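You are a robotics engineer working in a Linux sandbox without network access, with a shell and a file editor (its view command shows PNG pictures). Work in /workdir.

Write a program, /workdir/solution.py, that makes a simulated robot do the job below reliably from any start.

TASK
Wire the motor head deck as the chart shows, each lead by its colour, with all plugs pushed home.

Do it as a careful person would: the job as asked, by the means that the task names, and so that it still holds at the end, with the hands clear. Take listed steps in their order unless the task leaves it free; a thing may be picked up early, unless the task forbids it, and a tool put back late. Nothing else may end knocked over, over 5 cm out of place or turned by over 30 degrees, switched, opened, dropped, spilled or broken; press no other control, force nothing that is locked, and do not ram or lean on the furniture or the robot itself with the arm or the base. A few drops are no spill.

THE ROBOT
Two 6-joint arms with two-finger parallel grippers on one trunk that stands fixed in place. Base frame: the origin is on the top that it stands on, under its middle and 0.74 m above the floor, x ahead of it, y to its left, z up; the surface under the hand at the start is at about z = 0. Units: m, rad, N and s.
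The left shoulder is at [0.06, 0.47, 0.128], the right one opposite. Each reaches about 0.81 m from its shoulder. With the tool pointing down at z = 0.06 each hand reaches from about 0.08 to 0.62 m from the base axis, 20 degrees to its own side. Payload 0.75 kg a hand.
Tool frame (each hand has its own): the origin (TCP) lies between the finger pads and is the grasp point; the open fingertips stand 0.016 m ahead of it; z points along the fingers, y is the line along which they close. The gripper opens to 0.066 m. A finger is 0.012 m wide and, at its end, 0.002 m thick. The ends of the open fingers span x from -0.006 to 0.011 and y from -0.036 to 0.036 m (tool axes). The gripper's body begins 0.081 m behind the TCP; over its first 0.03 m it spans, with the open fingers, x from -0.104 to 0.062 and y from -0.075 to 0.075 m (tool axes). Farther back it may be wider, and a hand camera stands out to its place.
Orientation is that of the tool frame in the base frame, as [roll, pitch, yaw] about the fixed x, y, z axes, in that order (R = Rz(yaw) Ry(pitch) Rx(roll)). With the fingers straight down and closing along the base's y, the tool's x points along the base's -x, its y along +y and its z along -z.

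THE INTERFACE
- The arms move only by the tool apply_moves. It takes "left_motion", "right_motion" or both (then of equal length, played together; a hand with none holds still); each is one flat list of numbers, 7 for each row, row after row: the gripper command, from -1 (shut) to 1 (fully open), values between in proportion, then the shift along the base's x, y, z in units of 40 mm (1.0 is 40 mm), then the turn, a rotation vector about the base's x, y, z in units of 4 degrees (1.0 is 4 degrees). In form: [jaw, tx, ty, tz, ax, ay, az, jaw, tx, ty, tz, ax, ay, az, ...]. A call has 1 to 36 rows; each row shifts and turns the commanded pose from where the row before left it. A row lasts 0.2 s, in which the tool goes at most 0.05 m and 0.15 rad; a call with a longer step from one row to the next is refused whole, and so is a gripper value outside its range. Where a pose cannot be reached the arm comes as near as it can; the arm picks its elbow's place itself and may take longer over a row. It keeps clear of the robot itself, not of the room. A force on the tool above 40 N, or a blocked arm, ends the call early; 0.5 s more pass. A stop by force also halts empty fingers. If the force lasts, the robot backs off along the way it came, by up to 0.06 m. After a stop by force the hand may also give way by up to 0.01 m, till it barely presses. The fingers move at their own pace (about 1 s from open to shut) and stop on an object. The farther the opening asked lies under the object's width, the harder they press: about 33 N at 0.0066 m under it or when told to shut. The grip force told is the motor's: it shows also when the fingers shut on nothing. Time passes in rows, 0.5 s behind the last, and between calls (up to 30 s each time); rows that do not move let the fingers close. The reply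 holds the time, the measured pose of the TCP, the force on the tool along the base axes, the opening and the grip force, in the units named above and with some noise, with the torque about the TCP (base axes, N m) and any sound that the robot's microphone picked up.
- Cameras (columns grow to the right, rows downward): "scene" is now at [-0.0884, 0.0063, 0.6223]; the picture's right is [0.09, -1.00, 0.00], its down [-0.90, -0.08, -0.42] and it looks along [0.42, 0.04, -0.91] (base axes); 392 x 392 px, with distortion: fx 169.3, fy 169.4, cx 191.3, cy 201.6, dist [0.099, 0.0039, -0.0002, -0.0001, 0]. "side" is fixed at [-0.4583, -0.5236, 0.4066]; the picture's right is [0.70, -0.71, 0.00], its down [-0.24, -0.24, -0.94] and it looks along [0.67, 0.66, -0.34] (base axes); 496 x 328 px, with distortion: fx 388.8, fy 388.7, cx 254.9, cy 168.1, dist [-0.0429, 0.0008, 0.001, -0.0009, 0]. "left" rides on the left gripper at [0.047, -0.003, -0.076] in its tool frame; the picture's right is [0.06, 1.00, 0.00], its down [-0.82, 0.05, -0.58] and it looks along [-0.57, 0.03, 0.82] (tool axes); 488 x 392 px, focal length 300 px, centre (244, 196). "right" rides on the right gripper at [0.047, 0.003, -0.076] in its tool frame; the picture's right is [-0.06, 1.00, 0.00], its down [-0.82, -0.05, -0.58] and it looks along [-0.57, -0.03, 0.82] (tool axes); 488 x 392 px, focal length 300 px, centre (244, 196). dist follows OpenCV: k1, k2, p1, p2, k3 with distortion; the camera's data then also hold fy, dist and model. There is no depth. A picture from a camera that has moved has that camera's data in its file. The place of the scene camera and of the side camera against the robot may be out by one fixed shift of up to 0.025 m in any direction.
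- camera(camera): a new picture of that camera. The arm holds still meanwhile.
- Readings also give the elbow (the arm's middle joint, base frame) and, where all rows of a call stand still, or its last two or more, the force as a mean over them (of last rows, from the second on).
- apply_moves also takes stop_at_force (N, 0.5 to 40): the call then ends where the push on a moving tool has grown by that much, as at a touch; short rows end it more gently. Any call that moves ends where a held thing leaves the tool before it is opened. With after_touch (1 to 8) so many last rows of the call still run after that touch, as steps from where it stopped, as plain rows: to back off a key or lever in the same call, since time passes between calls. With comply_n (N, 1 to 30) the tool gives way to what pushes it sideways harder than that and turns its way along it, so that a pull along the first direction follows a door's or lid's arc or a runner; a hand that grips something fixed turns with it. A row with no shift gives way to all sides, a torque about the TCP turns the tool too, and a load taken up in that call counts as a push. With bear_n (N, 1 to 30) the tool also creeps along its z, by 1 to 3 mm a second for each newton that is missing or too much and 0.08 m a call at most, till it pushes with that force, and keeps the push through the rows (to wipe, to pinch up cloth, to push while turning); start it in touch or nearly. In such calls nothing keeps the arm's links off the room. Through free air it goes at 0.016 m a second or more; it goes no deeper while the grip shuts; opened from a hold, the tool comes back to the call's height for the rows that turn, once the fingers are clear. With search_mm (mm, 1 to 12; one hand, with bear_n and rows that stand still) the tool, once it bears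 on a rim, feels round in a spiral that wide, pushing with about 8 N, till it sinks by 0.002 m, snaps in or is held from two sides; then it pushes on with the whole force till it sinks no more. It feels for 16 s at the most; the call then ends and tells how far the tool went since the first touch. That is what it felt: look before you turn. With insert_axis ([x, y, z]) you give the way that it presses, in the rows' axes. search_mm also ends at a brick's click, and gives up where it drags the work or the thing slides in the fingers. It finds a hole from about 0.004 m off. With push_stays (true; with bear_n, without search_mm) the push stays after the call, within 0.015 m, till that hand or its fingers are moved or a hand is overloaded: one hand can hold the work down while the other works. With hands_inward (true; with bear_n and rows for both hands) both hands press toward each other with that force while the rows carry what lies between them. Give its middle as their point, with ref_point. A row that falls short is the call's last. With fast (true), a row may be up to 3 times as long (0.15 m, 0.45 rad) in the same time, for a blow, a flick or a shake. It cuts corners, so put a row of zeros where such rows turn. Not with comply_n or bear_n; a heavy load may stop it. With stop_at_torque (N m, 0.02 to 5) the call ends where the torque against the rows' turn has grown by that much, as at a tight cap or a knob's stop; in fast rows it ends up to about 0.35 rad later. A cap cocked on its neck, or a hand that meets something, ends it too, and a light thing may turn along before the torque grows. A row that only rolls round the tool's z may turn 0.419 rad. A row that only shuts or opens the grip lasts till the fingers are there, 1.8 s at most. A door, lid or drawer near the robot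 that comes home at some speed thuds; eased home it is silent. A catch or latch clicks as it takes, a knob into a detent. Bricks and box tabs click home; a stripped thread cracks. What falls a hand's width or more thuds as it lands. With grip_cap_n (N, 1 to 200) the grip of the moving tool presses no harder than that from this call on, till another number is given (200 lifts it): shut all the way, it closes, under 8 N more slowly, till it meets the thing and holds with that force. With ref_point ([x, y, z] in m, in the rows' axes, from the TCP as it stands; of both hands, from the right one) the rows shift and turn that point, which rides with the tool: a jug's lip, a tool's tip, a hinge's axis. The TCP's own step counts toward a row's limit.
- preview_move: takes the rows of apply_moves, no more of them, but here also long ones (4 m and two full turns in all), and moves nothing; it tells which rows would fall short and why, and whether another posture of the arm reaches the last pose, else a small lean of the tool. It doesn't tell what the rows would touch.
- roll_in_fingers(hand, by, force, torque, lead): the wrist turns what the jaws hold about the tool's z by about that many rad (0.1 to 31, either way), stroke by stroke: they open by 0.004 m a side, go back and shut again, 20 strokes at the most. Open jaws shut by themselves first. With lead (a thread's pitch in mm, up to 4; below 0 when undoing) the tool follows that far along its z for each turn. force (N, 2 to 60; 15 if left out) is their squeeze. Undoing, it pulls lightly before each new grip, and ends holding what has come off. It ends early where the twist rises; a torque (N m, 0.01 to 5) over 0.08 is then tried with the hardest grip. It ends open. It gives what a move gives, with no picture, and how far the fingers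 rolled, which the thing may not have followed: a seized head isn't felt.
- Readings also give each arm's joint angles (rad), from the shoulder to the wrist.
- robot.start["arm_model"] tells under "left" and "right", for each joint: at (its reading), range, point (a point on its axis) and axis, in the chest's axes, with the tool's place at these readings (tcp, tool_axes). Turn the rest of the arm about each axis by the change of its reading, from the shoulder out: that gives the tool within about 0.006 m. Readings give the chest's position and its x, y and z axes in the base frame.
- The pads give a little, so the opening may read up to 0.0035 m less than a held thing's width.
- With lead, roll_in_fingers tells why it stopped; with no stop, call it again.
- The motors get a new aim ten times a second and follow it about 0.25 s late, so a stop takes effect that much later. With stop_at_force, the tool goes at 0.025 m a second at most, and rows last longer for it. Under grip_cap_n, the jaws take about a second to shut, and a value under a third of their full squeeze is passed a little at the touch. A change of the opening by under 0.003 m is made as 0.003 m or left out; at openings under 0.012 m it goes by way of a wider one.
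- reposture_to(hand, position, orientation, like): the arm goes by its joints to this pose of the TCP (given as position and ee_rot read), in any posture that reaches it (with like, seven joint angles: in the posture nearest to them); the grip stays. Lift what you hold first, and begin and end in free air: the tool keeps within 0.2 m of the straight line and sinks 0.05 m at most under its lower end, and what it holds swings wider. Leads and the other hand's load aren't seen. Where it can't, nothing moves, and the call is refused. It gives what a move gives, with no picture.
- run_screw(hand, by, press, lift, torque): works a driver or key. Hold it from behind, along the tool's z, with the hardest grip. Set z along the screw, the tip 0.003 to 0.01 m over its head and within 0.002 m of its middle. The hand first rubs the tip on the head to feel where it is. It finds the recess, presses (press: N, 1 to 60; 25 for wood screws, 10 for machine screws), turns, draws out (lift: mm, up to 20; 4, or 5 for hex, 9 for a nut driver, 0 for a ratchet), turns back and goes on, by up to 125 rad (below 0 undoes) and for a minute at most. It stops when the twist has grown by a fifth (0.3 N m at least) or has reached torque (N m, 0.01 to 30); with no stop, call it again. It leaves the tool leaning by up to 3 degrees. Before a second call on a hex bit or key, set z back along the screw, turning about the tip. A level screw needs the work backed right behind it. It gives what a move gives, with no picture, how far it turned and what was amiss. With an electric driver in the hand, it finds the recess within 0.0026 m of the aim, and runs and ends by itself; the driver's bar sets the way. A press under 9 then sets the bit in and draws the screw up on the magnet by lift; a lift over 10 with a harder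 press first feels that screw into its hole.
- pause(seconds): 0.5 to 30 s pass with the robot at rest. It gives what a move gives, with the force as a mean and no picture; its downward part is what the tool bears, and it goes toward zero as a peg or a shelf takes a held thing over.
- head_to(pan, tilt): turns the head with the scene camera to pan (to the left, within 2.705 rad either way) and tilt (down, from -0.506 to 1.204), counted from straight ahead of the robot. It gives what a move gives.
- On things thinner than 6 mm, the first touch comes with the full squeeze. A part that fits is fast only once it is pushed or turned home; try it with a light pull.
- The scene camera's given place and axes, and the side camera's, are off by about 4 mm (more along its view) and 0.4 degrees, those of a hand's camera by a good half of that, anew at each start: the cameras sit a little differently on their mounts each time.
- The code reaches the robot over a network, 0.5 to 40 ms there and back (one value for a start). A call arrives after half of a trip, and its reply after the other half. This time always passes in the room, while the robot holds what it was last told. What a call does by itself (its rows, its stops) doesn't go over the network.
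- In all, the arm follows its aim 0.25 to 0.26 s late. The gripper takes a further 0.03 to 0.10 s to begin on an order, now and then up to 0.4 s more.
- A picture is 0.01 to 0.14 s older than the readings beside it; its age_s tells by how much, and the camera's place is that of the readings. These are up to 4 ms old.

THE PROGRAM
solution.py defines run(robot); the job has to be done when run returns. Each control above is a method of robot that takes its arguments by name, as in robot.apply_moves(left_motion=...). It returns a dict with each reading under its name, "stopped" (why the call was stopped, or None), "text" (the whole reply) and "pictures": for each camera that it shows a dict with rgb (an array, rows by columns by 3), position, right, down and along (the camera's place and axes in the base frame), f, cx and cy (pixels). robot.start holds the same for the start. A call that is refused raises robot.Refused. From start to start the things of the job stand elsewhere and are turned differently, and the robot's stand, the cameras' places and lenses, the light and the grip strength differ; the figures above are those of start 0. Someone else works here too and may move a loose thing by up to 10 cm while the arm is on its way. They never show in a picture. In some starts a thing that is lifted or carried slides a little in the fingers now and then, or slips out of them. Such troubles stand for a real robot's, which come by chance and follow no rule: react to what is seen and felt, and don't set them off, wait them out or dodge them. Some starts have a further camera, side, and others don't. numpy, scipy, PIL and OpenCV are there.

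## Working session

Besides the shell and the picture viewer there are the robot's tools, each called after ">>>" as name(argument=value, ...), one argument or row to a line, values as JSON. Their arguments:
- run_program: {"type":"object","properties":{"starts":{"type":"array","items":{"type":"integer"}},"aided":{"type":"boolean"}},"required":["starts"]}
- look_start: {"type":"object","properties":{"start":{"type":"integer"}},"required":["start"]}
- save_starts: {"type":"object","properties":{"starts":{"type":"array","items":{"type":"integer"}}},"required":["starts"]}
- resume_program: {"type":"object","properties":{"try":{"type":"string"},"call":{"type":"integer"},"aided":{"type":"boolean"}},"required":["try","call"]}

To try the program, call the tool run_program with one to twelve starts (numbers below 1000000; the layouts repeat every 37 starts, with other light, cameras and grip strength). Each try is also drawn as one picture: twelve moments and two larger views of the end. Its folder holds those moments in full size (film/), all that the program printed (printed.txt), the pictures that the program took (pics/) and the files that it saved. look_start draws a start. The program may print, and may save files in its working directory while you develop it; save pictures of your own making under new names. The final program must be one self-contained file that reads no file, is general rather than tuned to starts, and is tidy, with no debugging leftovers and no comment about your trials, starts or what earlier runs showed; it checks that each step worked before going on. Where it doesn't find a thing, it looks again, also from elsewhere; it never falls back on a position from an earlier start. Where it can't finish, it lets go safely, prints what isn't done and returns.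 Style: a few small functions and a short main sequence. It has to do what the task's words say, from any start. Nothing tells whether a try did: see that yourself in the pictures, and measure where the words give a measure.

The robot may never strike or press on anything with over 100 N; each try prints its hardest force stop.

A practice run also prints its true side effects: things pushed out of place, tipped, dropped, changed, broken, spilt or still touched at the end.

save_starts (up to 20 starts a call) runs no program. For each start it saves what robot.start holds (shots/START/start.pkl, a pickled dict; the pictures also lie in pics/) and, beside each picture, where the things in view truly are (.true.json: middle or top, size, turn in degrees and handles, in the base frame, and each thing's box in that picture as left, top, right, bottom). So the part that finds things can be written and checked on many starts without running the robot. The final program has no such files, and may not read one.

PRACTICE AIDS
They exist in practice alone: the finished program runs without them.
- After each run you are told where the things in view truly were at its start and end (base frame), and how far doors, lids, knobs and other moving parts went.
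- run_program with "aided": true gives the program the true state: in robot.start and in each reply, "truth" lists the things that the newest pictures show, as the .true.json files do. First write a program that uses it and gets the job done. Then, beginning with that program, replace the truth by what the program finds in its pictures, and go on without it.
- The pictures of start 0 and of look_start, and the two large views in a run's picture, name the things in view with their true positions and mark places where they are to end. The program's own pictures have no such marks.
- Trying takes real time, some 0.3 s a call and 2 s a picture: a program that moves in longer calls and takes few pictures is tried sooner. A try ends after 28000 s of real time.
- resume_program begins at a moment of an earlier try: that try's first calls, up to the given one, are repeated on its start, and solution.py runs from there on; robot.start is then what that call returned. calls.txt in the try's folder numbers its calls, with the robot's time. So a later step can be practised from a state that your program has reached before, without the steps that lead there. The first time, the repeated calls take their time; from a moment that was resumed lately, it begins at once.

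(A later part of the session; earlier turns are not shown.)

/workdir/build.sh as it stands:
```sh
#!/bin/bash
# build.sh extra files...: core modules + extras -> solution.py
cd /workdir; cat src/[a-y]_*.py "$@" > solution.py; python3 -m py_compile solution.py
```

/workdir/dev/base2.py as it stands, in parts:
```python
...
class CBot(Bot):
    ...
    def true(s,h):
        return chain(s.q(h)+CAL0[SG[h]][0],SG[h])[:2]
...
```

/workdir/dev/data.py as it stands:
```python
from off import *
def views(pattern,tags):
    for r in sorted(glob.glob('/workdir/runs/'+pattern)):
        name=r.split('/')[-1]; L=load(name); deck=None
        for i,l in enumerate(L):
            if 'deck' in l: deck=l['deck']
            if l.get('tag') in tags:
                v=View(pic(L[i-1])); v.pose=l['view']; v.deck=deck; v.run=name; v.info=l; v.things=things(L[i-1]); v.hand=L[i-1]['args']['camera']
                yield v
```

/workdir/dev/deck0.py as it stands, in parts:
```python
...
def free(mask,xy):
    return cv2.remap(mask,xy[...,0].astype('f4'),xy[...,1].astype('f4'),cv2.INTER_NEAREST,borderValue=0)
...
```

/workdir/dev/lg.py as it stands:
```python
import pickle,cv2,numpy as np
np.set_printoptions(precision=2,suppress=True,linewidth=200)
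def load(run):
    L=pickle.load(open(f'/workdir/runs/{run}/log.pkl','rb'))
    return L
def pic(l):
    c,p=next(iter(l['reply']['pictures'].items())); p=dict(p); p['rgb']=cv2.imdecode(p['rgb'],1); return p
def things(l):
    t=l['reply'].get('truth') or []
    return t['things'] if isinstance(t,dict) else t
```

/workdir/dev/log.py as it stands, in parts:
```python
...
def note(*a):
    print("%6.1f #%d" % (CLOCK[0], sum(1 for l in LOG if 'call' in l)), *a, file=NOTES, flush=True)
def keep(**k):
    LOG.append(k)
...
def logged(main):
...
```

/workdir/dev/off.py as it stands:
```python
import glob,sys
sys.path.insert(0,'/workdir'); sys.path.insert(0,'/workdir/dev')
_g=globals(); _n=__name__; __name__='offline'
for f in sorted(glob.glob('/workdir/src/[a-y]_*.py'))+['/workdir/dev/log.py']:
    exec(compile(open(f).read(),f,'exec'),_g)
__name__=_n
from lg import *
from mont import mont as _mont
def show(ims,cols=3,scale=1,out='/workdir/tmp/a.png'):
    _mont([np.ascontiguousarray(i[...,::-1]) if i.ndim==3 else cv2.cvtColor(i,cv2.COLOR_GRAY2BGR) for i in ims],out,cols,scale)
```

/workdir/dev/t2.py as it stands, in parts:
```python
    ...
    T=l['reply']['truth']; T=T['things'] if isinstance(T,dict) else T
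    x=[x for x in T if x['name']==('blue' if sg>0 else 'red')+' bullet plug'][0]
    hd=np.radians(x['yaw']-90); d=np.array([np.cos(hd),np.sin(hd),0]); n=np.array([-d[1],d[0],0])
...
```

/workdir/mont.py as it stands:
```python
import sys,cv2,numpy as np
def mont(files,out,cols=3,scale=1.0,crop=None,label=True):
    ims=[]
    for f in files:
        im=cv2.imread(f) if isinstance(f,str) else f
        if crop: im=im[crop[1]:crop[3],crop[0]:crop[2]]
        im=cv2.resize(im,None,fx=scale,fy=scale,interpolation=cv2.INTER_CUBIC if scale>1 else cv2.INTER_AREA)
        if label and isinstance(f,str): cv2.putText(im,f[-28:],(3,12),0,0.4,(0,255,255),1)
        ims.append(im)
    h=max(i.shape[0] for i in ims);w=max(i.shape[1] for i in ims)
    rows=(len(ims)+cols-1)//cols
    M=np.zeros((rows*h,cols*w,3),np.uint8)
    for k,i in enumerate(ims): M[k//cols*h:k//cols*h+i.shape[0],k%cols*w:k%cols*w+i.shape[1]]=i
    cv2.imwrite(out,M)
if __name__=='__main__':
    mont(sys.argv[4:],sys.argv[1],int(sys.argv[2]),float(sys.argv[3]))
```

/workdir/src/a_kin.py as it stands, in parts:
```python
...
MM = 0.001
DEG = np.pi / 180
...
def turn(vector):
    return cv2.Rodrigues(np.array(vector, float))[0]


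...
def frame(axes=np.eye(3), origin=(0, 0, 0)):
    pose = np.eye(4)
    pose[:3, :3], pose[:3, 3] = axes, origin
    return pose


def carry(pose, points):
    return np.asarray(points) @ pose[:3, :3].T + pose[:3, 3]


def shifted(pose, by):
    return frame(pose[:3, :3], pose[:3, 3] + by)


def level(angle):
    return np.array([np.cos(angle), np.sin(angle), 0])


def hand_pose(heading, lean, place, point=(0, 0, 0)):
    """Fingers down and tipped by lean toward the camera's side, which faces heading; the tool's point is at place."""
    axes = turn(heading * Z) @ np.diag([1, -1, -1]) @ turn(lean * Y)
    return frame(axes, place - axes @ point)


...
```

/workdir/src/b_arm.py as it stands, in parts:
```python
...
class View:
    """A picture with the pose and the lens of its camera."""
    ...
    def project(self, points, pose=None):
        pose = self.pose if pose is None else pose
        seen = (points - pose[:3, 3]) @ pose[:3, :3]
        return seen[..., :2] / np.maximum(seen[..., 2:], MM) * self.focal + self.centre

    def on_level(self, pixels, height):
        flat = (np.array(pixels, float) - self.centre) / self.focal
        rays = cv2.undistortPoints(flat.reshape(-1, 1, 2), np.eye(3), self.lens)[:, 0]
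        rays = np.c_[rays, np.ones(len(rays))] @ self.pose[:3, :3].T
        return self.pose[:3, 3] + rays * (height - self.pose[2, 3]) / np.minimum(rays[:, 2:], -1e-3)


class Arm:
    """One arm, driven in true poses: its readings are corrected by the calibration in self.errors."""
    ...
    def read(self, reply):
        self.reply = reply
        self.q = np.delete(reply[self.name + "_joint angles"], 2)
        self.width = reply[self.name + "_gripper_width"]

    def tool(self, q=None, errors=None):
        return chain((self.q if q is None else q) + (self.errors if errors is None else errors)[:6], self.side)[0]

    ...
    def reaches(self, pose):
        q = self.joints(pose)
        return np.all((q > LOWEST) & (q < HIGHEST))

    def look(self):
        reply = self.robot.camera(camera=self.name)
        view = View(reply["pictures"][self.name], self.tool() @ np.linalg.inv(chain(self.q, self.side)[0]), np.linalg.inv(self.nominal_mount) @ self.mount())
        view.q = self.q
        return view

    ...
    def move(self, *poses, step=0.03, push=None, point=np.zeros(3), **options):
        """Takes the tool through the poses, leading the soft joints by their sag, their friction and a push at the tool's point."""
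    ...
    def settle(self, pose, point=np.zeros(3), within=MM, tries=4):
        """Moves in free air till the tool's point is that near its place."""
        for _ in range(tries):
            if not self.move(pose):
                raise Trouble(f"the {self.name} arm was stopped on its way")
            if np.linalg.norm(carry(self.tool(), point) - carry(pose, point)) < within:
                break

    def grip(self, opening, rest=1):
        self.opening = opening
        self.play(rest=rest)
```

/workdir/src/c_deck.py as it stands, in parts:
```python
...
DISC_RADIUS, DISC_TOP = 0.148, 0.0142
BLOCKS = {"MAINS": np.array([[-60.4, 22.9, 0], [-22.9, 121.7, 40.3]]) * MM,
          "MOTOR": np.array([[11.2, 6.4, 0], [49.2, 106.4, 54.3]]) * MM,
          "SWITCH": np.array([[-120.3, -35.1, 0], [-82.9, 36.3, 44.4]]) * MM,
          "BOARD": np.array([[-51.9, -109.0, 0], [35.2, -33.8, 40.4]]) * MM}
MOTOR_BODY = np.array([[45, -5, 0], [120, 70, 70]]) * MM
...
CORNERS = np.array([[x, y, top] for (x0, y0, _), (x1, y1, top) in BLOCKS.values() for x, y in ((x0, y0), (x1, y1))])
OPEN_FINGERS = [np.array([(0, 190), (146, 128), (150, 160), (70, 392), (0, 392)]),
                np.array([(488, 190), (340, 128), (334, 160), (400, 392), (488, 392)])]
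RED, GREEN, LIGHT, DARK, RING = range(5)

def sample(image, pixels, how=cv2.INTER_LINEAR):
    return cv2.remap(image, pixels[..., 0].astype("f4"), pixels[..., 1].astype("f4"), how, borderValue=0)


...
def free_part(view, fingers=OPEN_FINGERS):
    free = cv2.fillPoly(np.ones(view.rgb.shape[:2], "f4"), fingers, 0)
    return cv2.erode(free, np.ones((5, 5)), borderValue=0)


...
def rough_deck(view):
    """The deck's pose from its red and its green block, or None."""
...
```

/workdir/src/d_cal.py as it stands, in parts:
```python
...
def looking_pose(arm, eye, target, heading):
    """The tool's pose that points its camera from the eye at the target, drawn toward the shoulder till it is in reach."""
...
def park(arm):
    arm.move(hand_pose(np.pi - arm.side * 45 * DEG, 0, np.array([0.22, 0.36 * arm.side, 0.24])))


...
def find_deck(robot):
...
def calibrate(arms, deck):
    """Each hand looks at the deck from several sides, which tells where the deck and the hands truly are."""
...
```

```bash
cd /workdir && cat > src/e_see.py <<'E'


# ---------------------------------------------------------------- seeing the leads

PIN, BODY, CONE, THICK = np.array([14, 26, 8, 11]) * MM
# Red over green, blue over green, and green, as logarithms relative to the bench top; then the spread of each.
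TINTS = {"brown": [0.38, -0.11, -0.95, 0.16, 0.16, 0.5], "black": [-0.02, 0.1, -1.55, 0.14, 0.16, 0.5],
         "blue": [-0.45, 0.8, -0.85, 0.3, 0.28, 0.7], "green": [-0.8, -0.55, -0.5, 0.3, 0.35, 0.7],
         "red": [1.1, 0.08, -1.25, 0.3, 0.25, 0.7], "white": [-0.06, 0.22, 0.12, 0.12, 0.11, 0.35]}


def tints(rgb):
    r, g, b = cv2.split(np.log(cv2.GaussianBlur(rgb.astype("f4"), (0, 0), 0.6) + 12))
    return np.dstack([r - g, b - g, g])


def bench_tint(view):
    seen = tints(view.rgb)[free_part(view) > 0]
    return np.median(seen[seen[:, 2] >= np.median(seen[:, 2])], axis=0)


def likeness(relative, colour):
    middle, spread = np.reshape(TINTS[colour], (2, 3))
    return np.exp(-0.5 * (((relative - middle) / spread) ** 2).sum(-1)).astype("f4")


def flat_grid(along, across, cell):
    x, y = np.meshgrid(np.arange(-along, along + cell / 2, cell), np.arange(-across, across + cell / 2, cell))
    return np.dstack([x, y, 0 * x])


def match_plugs(view, like, centre, reach, headings, cell):
    """Scores and poses of the lying plug's outline wherever it fits near the centre, the best first."""
    x, y, _ = np.moveaxis(flat_grid(0.03, 0.012, cell), 2, 0)
    half = np.interp(x, [-BODY / 2 - CONE, -BODY / 2, 1e-5 - BODY / 2, BODY / 2, BODY / 2 + 1e-5], [2 * MM, 3.5 * MM, THICK / 2, THICK / 2, -MM])
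    shape, found = np.clip((half - abs(y)) / cell + 0.5, 0, 1).astype("f4"), []
    grid, middles = flat_grid(reach + 0.03, reach + 0.012, cell), flat_grid(reach, reach, cell)
    grain = (np.indices(grid.shape[:2]).sum(0) % 2 * 0.16).astype("f4")
    for heading in headings:
        pose = frame(turn(heading * Z), centre)
        scores = cv2.matchTemplate(sample(like, view.project(carry(pose, grid))) + grain, shape, cv2.TM_CCOEFF_NORMED)
        peaks = (scores > 0.5) & (scores == cv2.dilate(scores, np.ones((9, 9))))
        found += [(score, pose @ frame(origin=middle)) for score, middle in zip(scores[peaks], middles[peaks])]
    return sorted(found, key=lambda item: -item[0])


def lying_plugs(view, colour, centre, reach):
    """The plugs of this colour that lie near the centre: the score and pose of each, with x toward the pin."""
    like, plugs = likeness(tints(view.rgb) - bench_tint(view), colour) * free_part(view), []
    for score, pose in match_plugs(view, like, centre, reach, np.arange(24) * 15 * DEG, 1.5 * MM):
        if len(plugs) < 4 and all(np.linalg.norm(pose[:3, 3] - other[:3, 3]) > 0.011 for _, other in plugs):
            headings = heading_of(pose) + np.arange(-10, 11, 2) * DEG
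            plugs += match_plugs(view, like, pose[:3, 3], 3 * MM, np.r_[headings, headings + np.pi], 0.5 * MM)[:1]
    return plugs
E
cat >> src/a_kin.py <<'E'
E
python3 - <<'E'
s=open('/workdir/src/a_kin.py').read()
s=s.replace('''def hand_pose(''','''def heading_of(pose):
    return np.arctan2(pose[1, 0], pose[0, 0])


def hand_pose(''')
open('/workdir/src/a_kin.py','w').write(s)
E
cat > dev/t1.py <<'E'
from data import *
import time
tp={c:[] for c in TINTS}; fp={c:[] for c in TINTS}; miss=[]; ims=[]; t0=time.time(); n=0
for v in views(sys.argv[1],sys.argv[2].split(',')):
    sv=v.info['tag']=='survey'
    c=v.on_level([[244,170]],0.0055)[0]; free=free_part(v)
    for col in (['brown','blue','green'] if v.hand=='left' else ['black','red','white']):
        P=lying_plugs(v,col,c,0.21 if sv else 0.06); n+=1
        T=[t for t in v.things if t['name']==col+' bullet plug']
        if col=='white': T=[dict(centre=k-[0.02,0,0],yaw=None) for x in v.things if x['name']=='white lead' for k in np.array(x['corners'])[np.argsort(np.array(x['corners'])[:,0])[:2]]]
        used=set()
        for s,p in P:
            d=[np.linalg.norm(np.array(t['centre'])-p[:3,3]) for t in T]
            if d and min(d)<(0.03 if col=='white' else 0.018):
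                k=int(np.argmin(d)); used.add(k); t=T[k]
                e=(heading_of(p)/DEG-(t['yaw']-90 if t['yaw'] else 180)+180)%360-180
                tp[col].append((s,e))
                if s<0.7 or abs(e)>(60 if col=='white' else 6): ims.append((v,p,'%s T %.2f %d'%(col,s,e)))
            else:
                fp[col].append(s)
                if s>0.65: ims.append((v,p,'%s F %.2f'%(col,s)))
        for k,t in enumerate(T):
            px=v.project(np.array(t['centre'])).astype(int)
            if k not in used and 25<px[0]<463 and 25<px[1]<367 and free[px[1]-20:px[1]+20,px[0]-15:px[0]+15].all() and np.linalg.norm(t['centre']-c)<(0.2 if sv else 0.05): ims.append((v,frame(origin=t['centre']),col+' miss'))
print('time per call',(time.time()-t0)/n)
for c in TINTS:
    a=np.array(tp[c]+[(1,0)]); print(c,len(a),np.percentile(a[:,0],[0,5,50]),np.percentile(abs(a[:,1]),[50,95,100]),'fp',np.sort(fp[c])[::-1][:6],len(fp[c]))
out=[]
for v,p,txt in ims[:48]:
    q=v.project(p[:3,3]); im=cv2.resize(cv2.getRectSubPix(v.rgb,(90,90),tuple(q)),(180,180))
    e=(v.project(carry(p,[0.027,0,0]))-q)*2+90; cv2.circle(im,tuple(e.astype(int)),2,(255,0,255),-1)
    cv2.putText(im,txt,(2,12),0,0.45,(255,0,255)); out.append(im)
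if out: show(out,8)
E
cd dev; python3 t1.py '01[56]*' survey,hover
```

```text
time per call 0.14743442262583112
brown 87 [0.53 0.71 0.89] [  1.   5. 174.] fp [0.73 0.71 0.69 0.67 0.67 0.66] 24
black 76 [0.57 0.67 0.85] [  1.    5.5 116. ] fp [0.83 0.82 0.81 0.81 0.81 0.78] 146
blue 93 [0.5  0.62 0.91] [  1.  157.2 179. ] fp [0.76 0.65 0.63 0.63 0.6  0.6 ] 19
green 74 [0.54 0.61 0.91] [  1. 145. 176.] fp [0.72 0.72 0.7  0.61 0.59 0.57] 16
red 86 [0.52 0.71 0.9 ] [  1.     3.75 177.  ] fp [0.75 0.71 0.69 0.69 0.68 0.66] 23
white 53 [0.58 0.74 0.9 ] [ 13.   39.4 165. ] fp [0.75 0.71 0.71 0.71 0.7  0.69] 95
```

View /workdir/tmp/a.png

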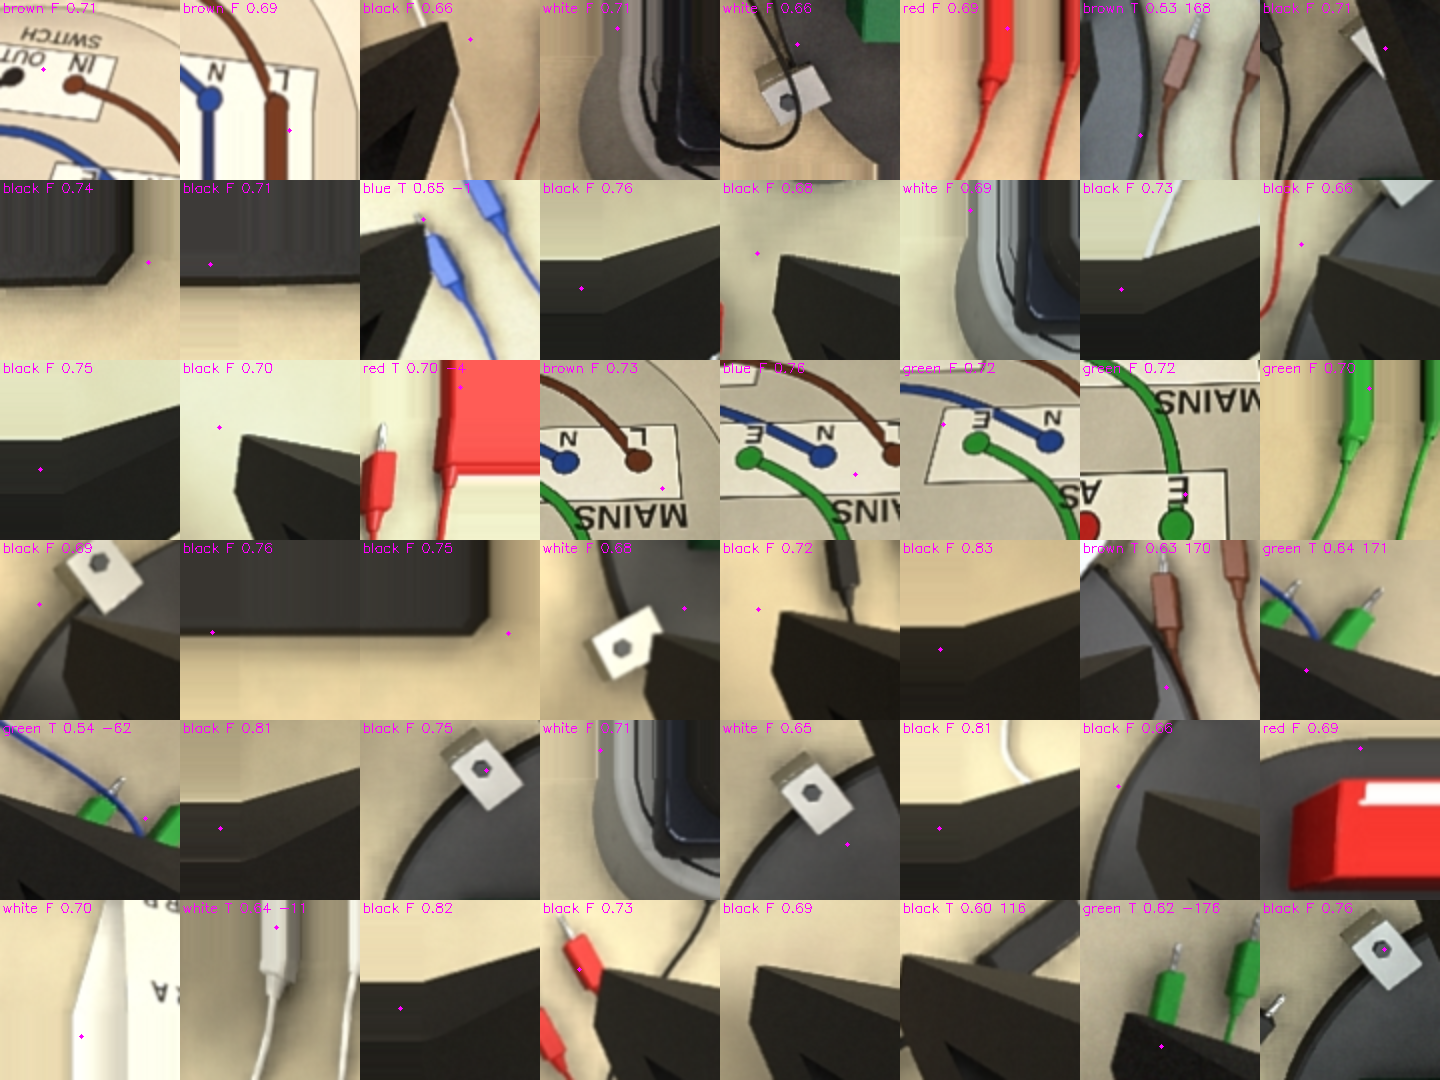

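```bash
cd /workdir && python3 - <<'E'
import sys; sys.path.insert(0,'/workdir/dev')
from data import *
M={}
for v in views('01[56]*',['survey','hover']):
    M.setdefault((v.hand,v.run),[]).append(v.rgb.max(2))
out=[]
for h in ('left','right'):
    u=np.mean([np.max(m,0)<100 for k,m in M.items() if k[0]==h],0)
    im=np.dstack([(np.where(u>0,0.3+0.7*u,0)*255).astype('u1')]*3)
    cv2.polylines(im,OPEN_FINGERS,True,(255,0,0))
    P=[np.array([(0, 168), (143, 114), (162, 120), (164, 166), (84, 392), (0, 392)]),np.array([(488, 168), (343, 114), (324, 120), (322, 166), (400, 392), (488, 392)])]
    cv2.polylines(im,P,True,(0,255,0)); out.append(im)
show(out,2,1.2)
E
```

```text
(no output)
```

View /workdir/tmp/a.png

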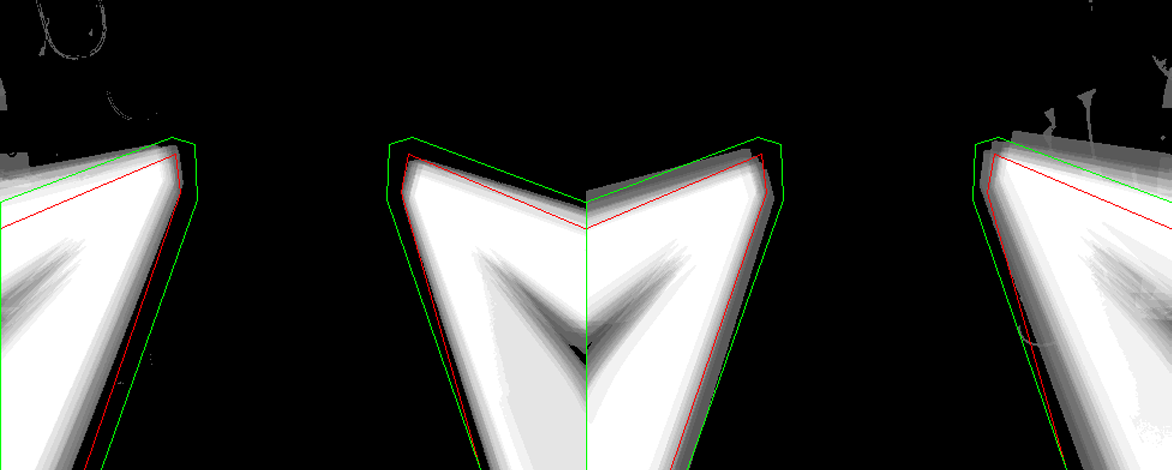

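```bash
cd /workdir && python3 - <<'E'
s=open('src/c_deck.py').read()
i=s.index('OPEN_FINGERS = '); j=s.index('RED, GREEN')
s=s[:i]+'''OPEN_FINGERS = [np.array([(0, 158), (140, 116), (156, 120), (160, 166), (80, 392), (0, 392)]),
                np.array([(488, 158), (346, 116), (330, 120), (326, 166), (400, 392), (488, 392)])]
'''+s[j:]
open('src/c_deck.py','w').write(s)
s=open('src/e_see.py').read()
s=s.replace('''    like, plugs = likeness(tints(view.rgb) - bench_tint(view), colour) * free_part(view), []
''','''    free, plugs = free_part(view), []
    like = likeness(tints(view.rgb) - bench_tint(view), colour) * free
''').replace('''        if len(plugs) < 4 and all(np''','''        whole = sample(free, view.project(carry(pose, flat_grid(0.024, 0.008, 0.008)))).all()
        if whole and len(plugs) < 4 and all(np''').replace("> 0.011 for _, other in plugs)","> 0.011 and not in_line(pose, other) for _, other in plugs)")
s=s.replace('''np.linalg.norm(pose[:3, 3] - other[:3, 3]) > 0.011 and not in_line(pose, other) for _, other in plugs)''','''np.any(abs(carry(np.linalg.inv(other), pose[:3, 3])) > [0.025, 0.009, 1]) for _, other in plugs)''')
open('src/e_see.py','w').write(s)
E
cd dev; python3 t1.py '01[56]*' survey,hover
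```

```text
time per call 0.1328393831774963
brown 73 [0.63 0.75 0.89] [  1.   4. 171.] fp [0.73 0.71 0.64 0.57 0.56 0.56] 11
black 64 [0.71 0.75 0.85] [1. 3. 8.] fp [0.76 0.75 0.75 0.68 0.67 0.66] 56
blue 61 [0.64 0.75 0.92] [  1.   7. 165.] fp [0.76 0.6  0.55 0.55 0.54 0.54] 7
green 52 [0.67 0.84 0.92] [1.   3.45 8.  ] fp [0.72 0.72 0.54] 3
red 67 [0.69 0.81 0.91] [  1.   3. 164.] fp [0.59 0.57] 2
white 41 [0.85 0.86 0.91] [13. 36. 39.] fp [0.66 0.61 0.61 0.6  0.6  0.6 ] 66
```

View /workdir/tmp/a.png

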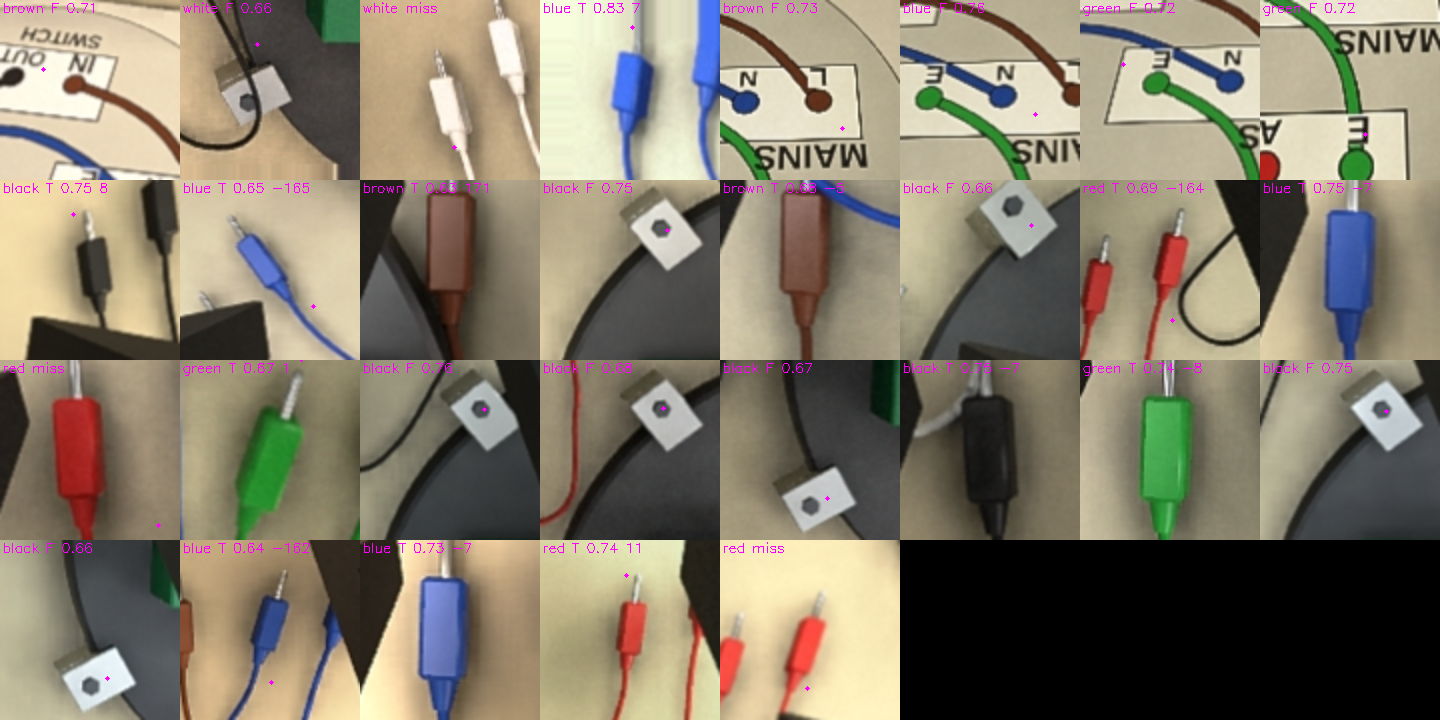

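```bash
cd /workdir && python3 - <<'E'
import json,glob,numpy as np
np.set_printoptions(precision=3,suppress=True,linewidth=200)
names={}
for s in range(24):
    th={}
    for f in glob.glob(f'shots/{s}/pics/*.true.json'):
        d=json.load(open(f)); d=d['things'] if isinstance(d,dict) else d
        for t in d:
            if 'lead' not in t['name'] and 'plug' not in t['name']: th[t['name']]=t
    if s==0:
        for t in th.values(): print(t)
    print(s,[(k[:12],t['centre'],t.get('yaw')) for k,t in th.items()][:4]) if s<6 else None
E
```

```text
0 []
1 []
2 []
3 []
4 []
5 []
```

```bash
cd /workdir && python3 - <<'E'
import sys; sys.path.insert(0,'/workdir/dev')
from off import *
ims=[]
for s in range(24):
    st=pickle.load(open(f'/workdir/shots/{s}/start.pkl','rb')); v=View(st['pictures']['scene']); d=rough_deck(v)
    g=carry(d,flat_grid(0.2,0.36,0.002)+[0.1,0,0])
    seen=(g-v.pose[:3,3])@v.pose[:3,:3]
    px=cv2.projectPoints(seen.reshape(-1,3),np.zeros(3),np.zeros(3),np.array([[v.focal,0,v.centre[0]],[0,v.focal,v.centre[1]],[0,0,1]]),v.lens)[0].reshape(g.shape[0],g.shape[1],2)
    im=np.ascontiguousarray(sample(v.rgb,px).transpose(1,0,2)[::-1,::-1])
    cv2.rectangle(im,(180-125,0),(180+125,int((0.3-0.16)/0.002)),(255,0,255)); ims.append(im)
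show(ims,4,1)
E
```

```text
(no output)
```

View /workdir/tmp/a.png

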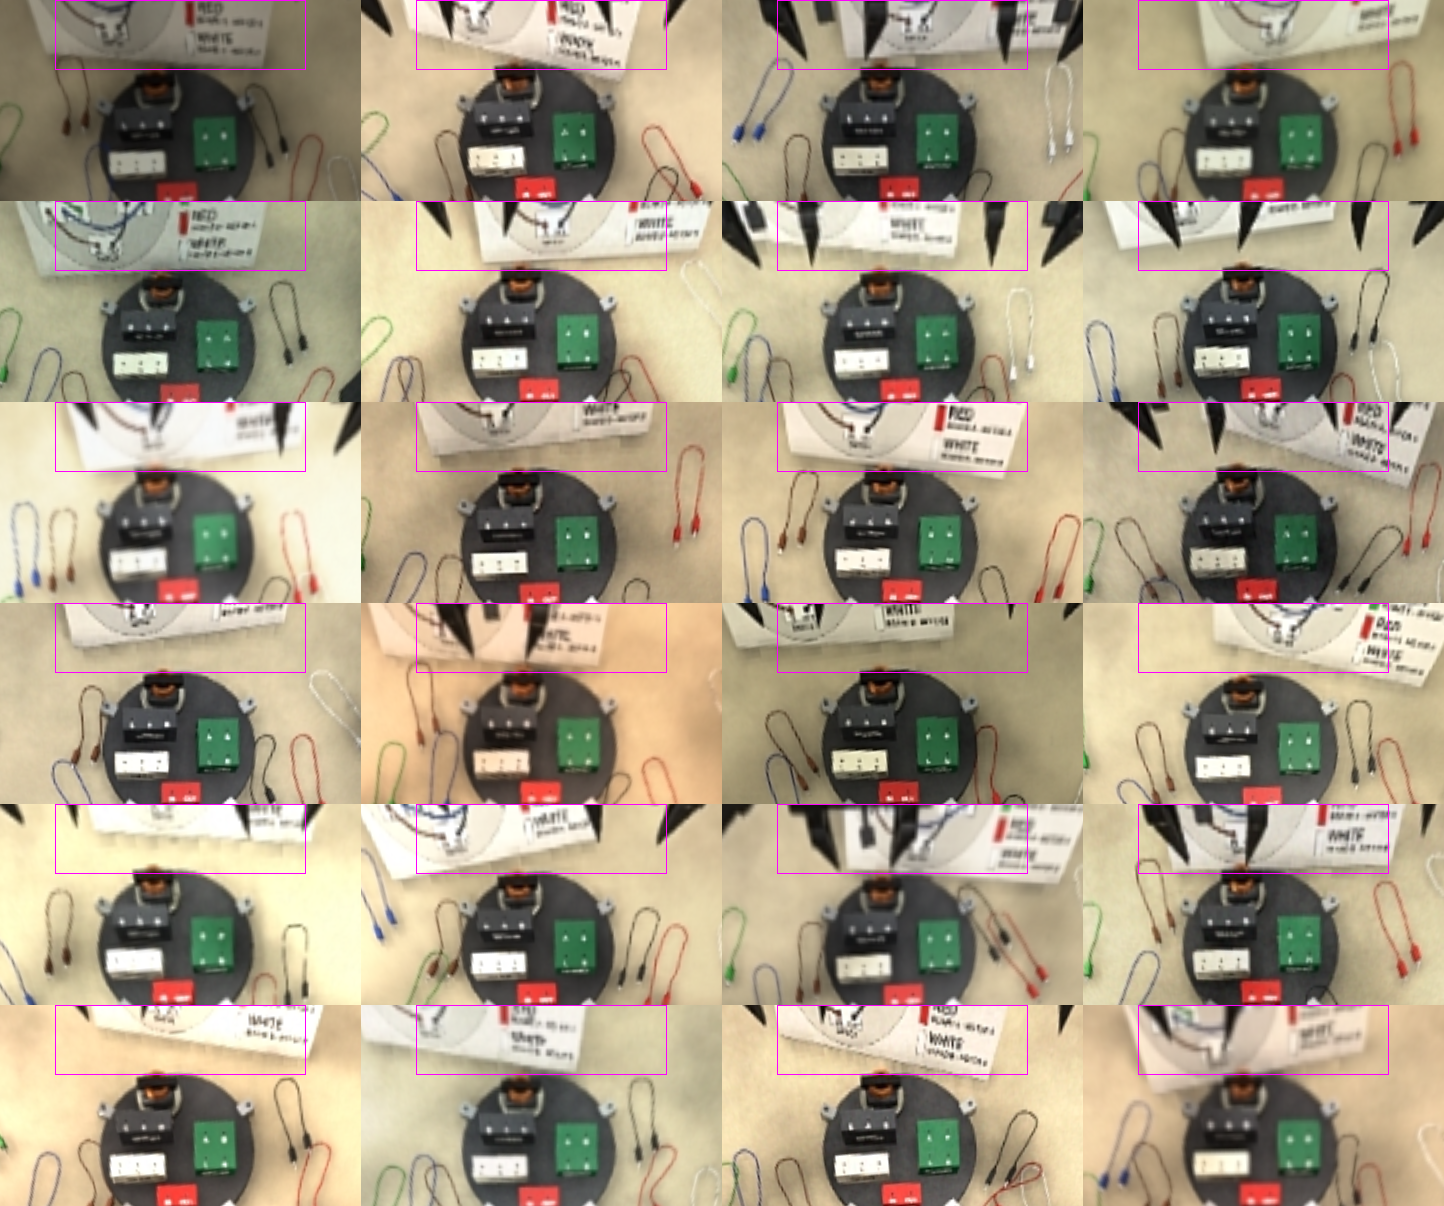

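```bash
cd /workdir && cat > src/f_pick.py <<'E'


# ---------------------------------------------------------------- taking up a plug

PAD = np.array([0.001, 0, 0.0105])
GRASP = 0.007
HAND = np.array([[x, side * y, z] for side in (-1, 0, 1) for x, y, z in (
    (-0.104, 0.035, -0.105), (-0.104, 0.035, -0.16), (-0.06, 0.04, -0.081), (0.062, 0.04, -0.081), (0.075, 0.04, -0.11),
    (-0.03, 0.075, -0.081), (0.03, 0.075, -0.081), (0.025, 0.03, -0.045), (-0.025, 0.03, -0.045))])


def headroom(deck, pose):
    """How far the hand's body stays above the bench, the wired deck, the chart behind it and the camera's post."""
    places = carry(pose, HAND)
    x, y, z = carry(np.linalg.inv(deck), places).T
    tops = [(np.hypot(x, y) < DISC_RADIUS + 0.02) * 0.025, (abs(y) < 0.34) * np.clip(2 * (x - 0.125), 0, 0.26), (np.hypot(*places.T[:2]) < 0.06) * 0.6]
    for (x0, y0, _), (x1, y1, top) in [*BLOCKS.values(), MOTOR_BODY]:
        tops.append(((x0 - 0.005 < x) & (x < x1 + 0.005) & (y0 - 0.005 < y) & (y < y1 + 0.005)) * (top + BODY))
    return (z - np.max(tops, axis=0)).min()


def pick_pose(arm, deck, plug, leans=(20, 10, 0, -10)):
    """The hand's pose with its fingertips on the bench on both sides of the lying plug, or None."""
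    for twist, lean in itertools.product((0, 7, -7, 14, -14), leans):
        pose = hand_pose(heading_of(plug) + twist * DEG, lean * DEG, carry(plug, -GRASP * X), PAD)
        pose[2, 3] += plug[2, 3] - THICK / 2 - carry(pose, [[-0.006, 0, 0.016], [0.006, 0, 0.016]])[:, 2].min()
        if arm.reaches(pose) and arm.reaches(shifted(pose, 0.06 * Z)) and headroom(deck, pose) > 0.005:
            return pose


def rise(arm, height):
    pose = arm.tool()
    if pose[2, 3] < height:
        arm.move(shifted(pose, (height - pose[2, 3]) * Z))


def pivot(arm, deck, held, slant, angle, lean=-10 * DEG, force=9):
    """Sets the pin's tip against the foot of the deck's rim and swings the hand round it, till the plug is at that slant in the fingers."""
    inward = heading_of(deck) + angle + np.pi
    foot = carry(deck, level(angle) * (DISC_RADIUS + MM) + 0.004 * Z)
    tip, now = held[:3, 3], slant_of(held)
    pad = tip - held[:3, 0] * (PIN + BODY / 2 + GRASP)
    start = hand_pose(inward, lean, foot - level(inward) * 0.008, tip)
    arm.move(shifted(start, 0.025 * Z))
    arm.settle(start, tip, 2 * MM, 3)
    keep_view(arm, "at rim")
    swing = [hand_pose(inward, lean, foot - 0.002 * Z, pad + turn((b - now) * Y) @ (tip - pad)) for b in np.linspace(now, slant, 7)]
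    arm.move(swing[0], swing[0], *swing, push=level(inward) * force - Z, point=tip)
    note("swing end", (arm.tool()[:3, 3] - swing[-1][:3, 3]) / MM @ turn(inward * Z), arm.reply[arm.name + "_ft_force"])
    keep_view(arm, "swung")
    arm.move(shifted(swing[-1], -level(inward) * 0.01), shifted(swing[-1], 0.02 * Z - level(inward) * 0.04))


def slant_of(held):
    return np.arctan2(held[0, 0], held[2, 0])
E
cat >> dev/log.py <<'E'
def keep_view(arm, tag, **k):
    v = arm.look(); keep(view=v.pose, tag=tag, tool=arm.tool(), **k); return v
def true_plug(arm, colour):
    P=[t for t in (arm.robot.truth or []) if t['name']==colour+' bullet plug']
    if not P: return None
    t=min(P,key=lambda t:np.linalg.norm(t['centre']-arm.tool()[:3,3]))
    return (np.array(t['centre'])/MM).round(), t.get('yaw'), t.get('tilt')
E
cat > dev/f3.py <<'E'
def main(robot):
    arms=[Arm(robot,'left',1),Arm(robot,'right',-1)]
    for arm in arms: park(arm)
    deck=calibrate(arms,find_deck(robot))
    keep(deck=deck,errors=[a.errors for a in arms])
    for arm,cols in zip(arms,(('blue','brown','green'),('white','red','black'))):
      for col,lean,force in zip(cols,(20,0,30),(9,9,9)):
        found=[]
        arm.opening=0.066
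        for x,y in ((0.15,0.22),(0.3,0.22),(0.25,0.38),(0.1,0.3)):
            eye=np.array([x,y*arm.side+deck[1,3],0.3])
            arm.move(looking_pose(arm,eye,eye*[1,1,0]+[0.04,0,0],np.pi)); v=keep_view(arm,'survey')
            found=[(s,p) for s,p in lying_plugs(v,col,v.on_level([[244,170]],THICK/2)[0],0.21) if s>0.8]
            if found: break
        if not found: note('not found',col); continue
        plug=found[0][1]
        T=pick_pose(arm,deck,plug,(lean,10,0))
        if T is None: note('no pose',col); continue
        arm.move(shifted(T,0.12*Z),shifted(T,0.06*Z)); v=keep_view(arm,'hover')
        f=lying_plugs(v,col,plug[:3,3],0.02)
        if not f: note('lost',col); continue
        note(col,'hover',round(f[0][0],2),(f[0][1]-plug)[:2,3]/MM,(heading_of(f[0][1])-heading_of(plug))/DEG)
        plug=f[0][1]; T=pick_pose(arm,deck,plug,(lean,10,0))
        arm.opening=0.024
        arm.settle(shifted(T,0.018*Z),PAD,1.5*MM,3)
        arm.move(T,step=0.01,push=-2*Z,point=PAD)
        note('down',(arm.tool()-T)[:3,3]/MM@turn(heading_of(plug)*Z))
        arm.grip(0,3)
        held=np.linalg.inv(arm.tool())@plug@frame(origin=(PIN+BODY/2)*X); held[1,3]=0
        rise(arm,0.06); keep_view(arm,'held',held=held,colour=col)
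        note('held',arm.width,held[:3,3]/MM,slant_of(held)/DEG,true_plug(arm,col))
        if arm.width<0.008: continue
        for ang in (95,105,115,85,75):
            if arm.reaches(hand_pose((ang*arm.side+180)*DEG,-10*DEG,carry(deck,level(ang*arm.side*DEG)*0.18+0.03*Z))): break
        pivot(arm,deck,held,28*DEG,ang*arm.side*DEG,force=force)
        for ln in (0,-28):
            arm.move(hand_pose(np.pi-arm.side*0.8,ln*DEG,carry(deck,[-0.05,0.24*arm.side,0.07]))); keep_view(arm,'pivoted',colour=col)
            note('  lean',np.arcsin(arm.tool()[2,0])/DEG,arm.width,true_plug(arm,col))
        arm.move(hand_pose(np.pi-arm.side*0.8,0,carry(deck,[-0.12,0.3*arm.side,0.05]))); arm.grip(0.066,2); rise(arm,0.2)
      park(arm)
run=logged(main)
E
./build.sh dev/log.py dev/f3.py
```

```text
(no output)
```

>>> run_program(
  starts=[1,2,44,84],
  aided=true,
)

```text
start 1: the program ran to its end; ended at 226 s after 174 calls; force stops 0; side effects: none; picture: runs/017_start1/film.png
truly, at the start (base frame, m): brown lead middle [0.319, 0.269, 0.002]; brown bullet plug middle [0.222, 0.266, 0.006], turned -86.0 degrees; brown bullet plug middle [0.245, 0.234, 0.006], turned -86.0 degrees; black lead middle [0.243, -0.133, 0.003]; black bullet plug middle [0.16, -0.08, 0.006], turned -114.0 degrees; black bullet plug middle [0.164, -0.119, 0.006], turned -114.0 degrees; blue lead middle [0.289, 0.441, 0.006]; blue bullet plug middle [0.199, 0.385, 0.006], turned -55.0 degrees; blue bullet plug middle [0.235, 0.369, 0.006], turned -55.0 degrees; green lead middle [0.366, 0.439, 0.002]; green bullet plug middle [0.297, 0.509, 0.006], turned -126.0 degrees; green bullet plug middle [0.293, 0.47, 0.006], turned -126.0 degrees; red lead middle [0.313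, -0.148, 0.002]; red bullet plug middle [0.212, -0.189, 0.006], turned -59.0 degrees; red bullet plug middle [0.246, -0.209, 0.006], turned -60.0 degrees; white lead middle [0.247, -0.3, 0.002]
truly, at the end (base frame, m): brown lead middle [0.319, 0.269, 0.002]; brown bullet plug middle [0.222, 0.266, 0.006], turned -86.0 degrees; brown bullet plug middle [0.245, 0.234, 0.006], turned -86.0 degrees; black lead middle [0.247, -0.162, 0.01]; black bullet plug middle [0.216, -0.199, 0.014], turned 2.0 degrees; black bullet plug middle [0.171, -0.122, 0.006], turned -120.0 degrees; blue lead middle [0.294, 0.358, 0.003]; blue bullet plug middle [0.199, 0.38, 0.006], turned -100.0 degrees; blue bullet plug middle [0.217, 0.397, 0.007], turned -140.0 degrees; green lead middle [0.29, 0.367, 0.007]; green bullet plug middle [0.3, 0.472, 0.006], turned -169.0 degrees; green bullet plug middle [0.218, 0.42, 0.01], turned -149.0 degrees; red lead middle [0.297, -0.183, 0.006]; red bullet plug middle [0.208, -0.189, 0.006], turned -60.0 degrees; red bullet plug middle [0.209, -0.224, 0.009], turned -58.0 degrees; white lead middle [0.292, -0.202, 0.013]
wall 361 cpu 9

start 2: the program ran to its end; ended at 213 s after 166 calls; force stops 0; side effects: none; picture: runs/017_start2/film.png
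truly, at the start (base frame, m): brown lead middle [0.31, 0.202, 0.002]; brown bullet plug middle [0.213, 0.222, 0.006], turned -93.0 degrees; brown bullet plug middle [0.231, 0.188, 0.006], turned -93.0 degrees; black lead middle [0.238, -0.143, 0.002]; black bullet plug middle [0.143, -0.11, 0.006], turned -90.0 degrees; black bullet plug middle [0.163, -0.144, 0.006], turned -90.0 degrees; blue lead middle [0.453, 0.25, 0.002]; blue bullet plug middle [0.365, 0.314, 0.006], turned -118.0 degrees; blue bullet plug middle [0.367, 0.274, 0.006], turned -118.0 degrees; green lead middle [0.263, 0.337, 0.002]; green bullet plug middle [0.175, 0.291, 0.006], turned -54.0 degrees; green bullet plug middle [0.212, 0.276, 0.006], turned -54.0 degrees; red lead middle [0.242, -0.349, 0.002]; red bullet plug middle [0.168, -0.268, 0.006], turned -129.0 degrees; red bullet plug middle [0.162, -0.307, 0.006], turned -129.0 degrees; white lead middle [0.431, -0.315, 0.002]
truly, at the end (base frame, m): brown lead middle [0.333, 0.253, 0.008]; brown bullet plug middle [0.251, 0.289, 0.01], turned -90.0 degrees; brown bullet plug middle [0.249, 0.198, 0.006], turned -64.0 degrees; black lead middle [0.238, -0.143, 0.002]; black bullet plug middle [0.143, -0.11, 0.006], turned -90.0 degrees; black bullet plug middle [0.163, -0.144, 0.006], turned -90.0 degrees; blue lead middle [0.317, 0.248, 0.004]; blue bullet plug middle [0.366, 0.353, 0.006], turned 173.0 degrees; blue bullet plug middle [0.234, 0.309, 0.007], turned -109.0 degrees; green lead middle [0.289, 0.268, 0.019]; green bullet plug middle [0.221, 0.289, 0.009], turned -131.0 degrees; green bullet plug middle [0.215, 0.264, 0.006], turned 173.0 degrees; red lead middle [0.262, -0.308, 0.004]; red bullet plug middle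 [0.208, -0.3, 0.007], turned -8.0 degrees; red bullet plug middle [0.162, -0.303, 0.006], turned -102.0 degrees; white lead middle [0.329, -0.231, 0.003]
wall 348 cpu 9

start 44: the program ran to its end; ended at 237 s after 187 calls; force stops 0; side effects: none; picture: runs/017_start44/film.png
truly, at the start (base frame, m): brown lead middle [0.353, 0.184, 0.002]; brown bullet plug middle [0.255, 0.194, 0.006], turned -87.0 degrees; brown bullet plug middle [0.277, 0.161, 0.006], turned -87.0 degrees; black lead middle [0.437, -0.221, 0.002]; black bullet plug middle [0.345, -0.183, 0.006], turned -103.0 degrees; black bullet plug middle [0.357, -0.221, 0.006], turned -103.0 degrees; blue lead middle [0.328, 0.312, 0.002]; blue bullet plug middle [0.219, 0.312, 0.006], turned -82.0 degrees; blue bullet plug middle [0.244, 0.281, 0.006], turned -82.0 degrees; green lead middle [0.373, 0.442, 0.002]; green bullet plug middle [0.275, 0.429, 0.006], turned -74.0 degrees; green bullet plug middle [0.303, 0.402, 0.006], turned -74.0 degrees; red lead middle [0.217, -0.162, 0.002]; red bullet plug middle [0.108, -0.155, 0.006], turned -85.0 degrees; red bullet plug middle [0.131, -0.188, 0.006], turned -85.0 degrees; white lead middle [0.284, -0.245, 0.002]
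truly, at the end (base frame, m): brown lead middle [0.339, 0.257, 0.002]; brown bullet plug middle [0.243, 0.327, 0.006], turned -118.0 degrees; brown bullet plug middle [0.279, 0.174, 0.006], turned -58.0 degrees; black lead middle [0.328, -0.292, 0.007]; black bullet plug middle [0.322, -0.172, 0.006], turned -168.0 degrees; black bullet plug middle [0.224, -0.322, 0.019], turned -77.0 degrees; blue lead middle [0.288, 0.258, 0.005]; blue bullet plug middle [0.218, 0.31, 0.006], turned -110.0 degrees; blue bullet plug middle [0.22, 0.326, 0.009], turned -136.0 degrees; green lead middle [0.289, 0.243, 0.012]; green bullet plug middle [0.209, 0.293, 0.007], turned 63.0 degrees; green bullet plug middle [0.292, 0.337, 0.007], turned 5.0 degrees; red lead middle [0.254, -0.228, 0.004]; red bullet plug middle [0.128, -0.161, 0.006], turned -103.0 degrees; red bullet plug middle [0.218, -0.329, 0.007], turned -73.0 degrees; white lead middle [0.301, -0.274, 0.004]
wall 371 cpu 9

start 84: the program ran to its end; ended at 244 s after 187 calls; force stops 0; side effects: none; picture: runs/017_start84/film.png
truly, at the start (base frame, m): brown lead middle [0.393, 0.144, 0.002]; brown bullet plug middle [0.302, 0.182, 0.006], turned -104.0 degrees; brown bullet plug middle [0.313, 0.144, 0.006], turned -104.0 degrees; black lead middle [0.195, -0.235, 0.002]; black bullet plug middle [0.097, -0.248, 0.006], turned -73.0 degrees; black bullet plug middle [0.126, -0.275, 0.006], turned -73.0 degrees; blue lead middle [0.286, 0.238, 0.002]; blue bullet plug middle [0.177, 0.25, 0.006], turned -88.0 degrees; blue bullet plug middle [0.198, 0.217, 0.006], turned -88.0 degrees; green lead middle [0.351, 0.348, 0.002]; green bullet plug middle [0.256, 0.376, 0.006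], turned -97.0 degrees; green bullet plug middle [0.271, 0.339, 0.006], turned -97.0 degrees; red lead middle [0.285, -0.366, 0.002]; red bullet plug middle [0.186, -0.32, 0.006], turned -107.0 degrees; red bullet plug middle [0.196, -0.358, 0.006], turned -107.0 degrees; white lead middle [0.296, -0.464, 0.002]
truly, at the end (base frame, m): brown lead middle [0.241, 0.205, 0.008]; brown bullet plug middle [0.248, 0.2, 0.006], turned -26.0 degrees; brown bullet plug middle [0.141, 0.263, 0.016], turned -126.0 degrees; black lead middle [0.253, -0.306, 0.012]; black bullet plug middle [0.163, -0.253, 0.006], turned -103.0 degrees; black bullet plug middle [0.174, -0.336, 0.008], turned -107.0 degrees; blue lead middle [0.209, 0.176, 0.004]; blue bullet plug middle [0.173, 0.252, 0.006], turned -123.0 degrees; blue bullet plug middle [0.15, 0.255, 0.007], turned -137.0 degrees; green lead middle [0.264, 0.209, 0.009]; green bullet plug middle [0.19, 0.26, 0.014], turned -97.0 degrees; green bullet plug middle [0.271, 0.282, 0.006], turned 174.0 degrees; red lead middle [0.253, -0.32, 0.002]; red bullet plug middle [0.169, -0.295, 0.006], turned -77.0 degrees; red bullet plug middle [0.159, -0.376, 0.007], turned -38.0 degrees; white lead middle [0.26, -0.266, 0.006]
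wall 410 cpu 10
```

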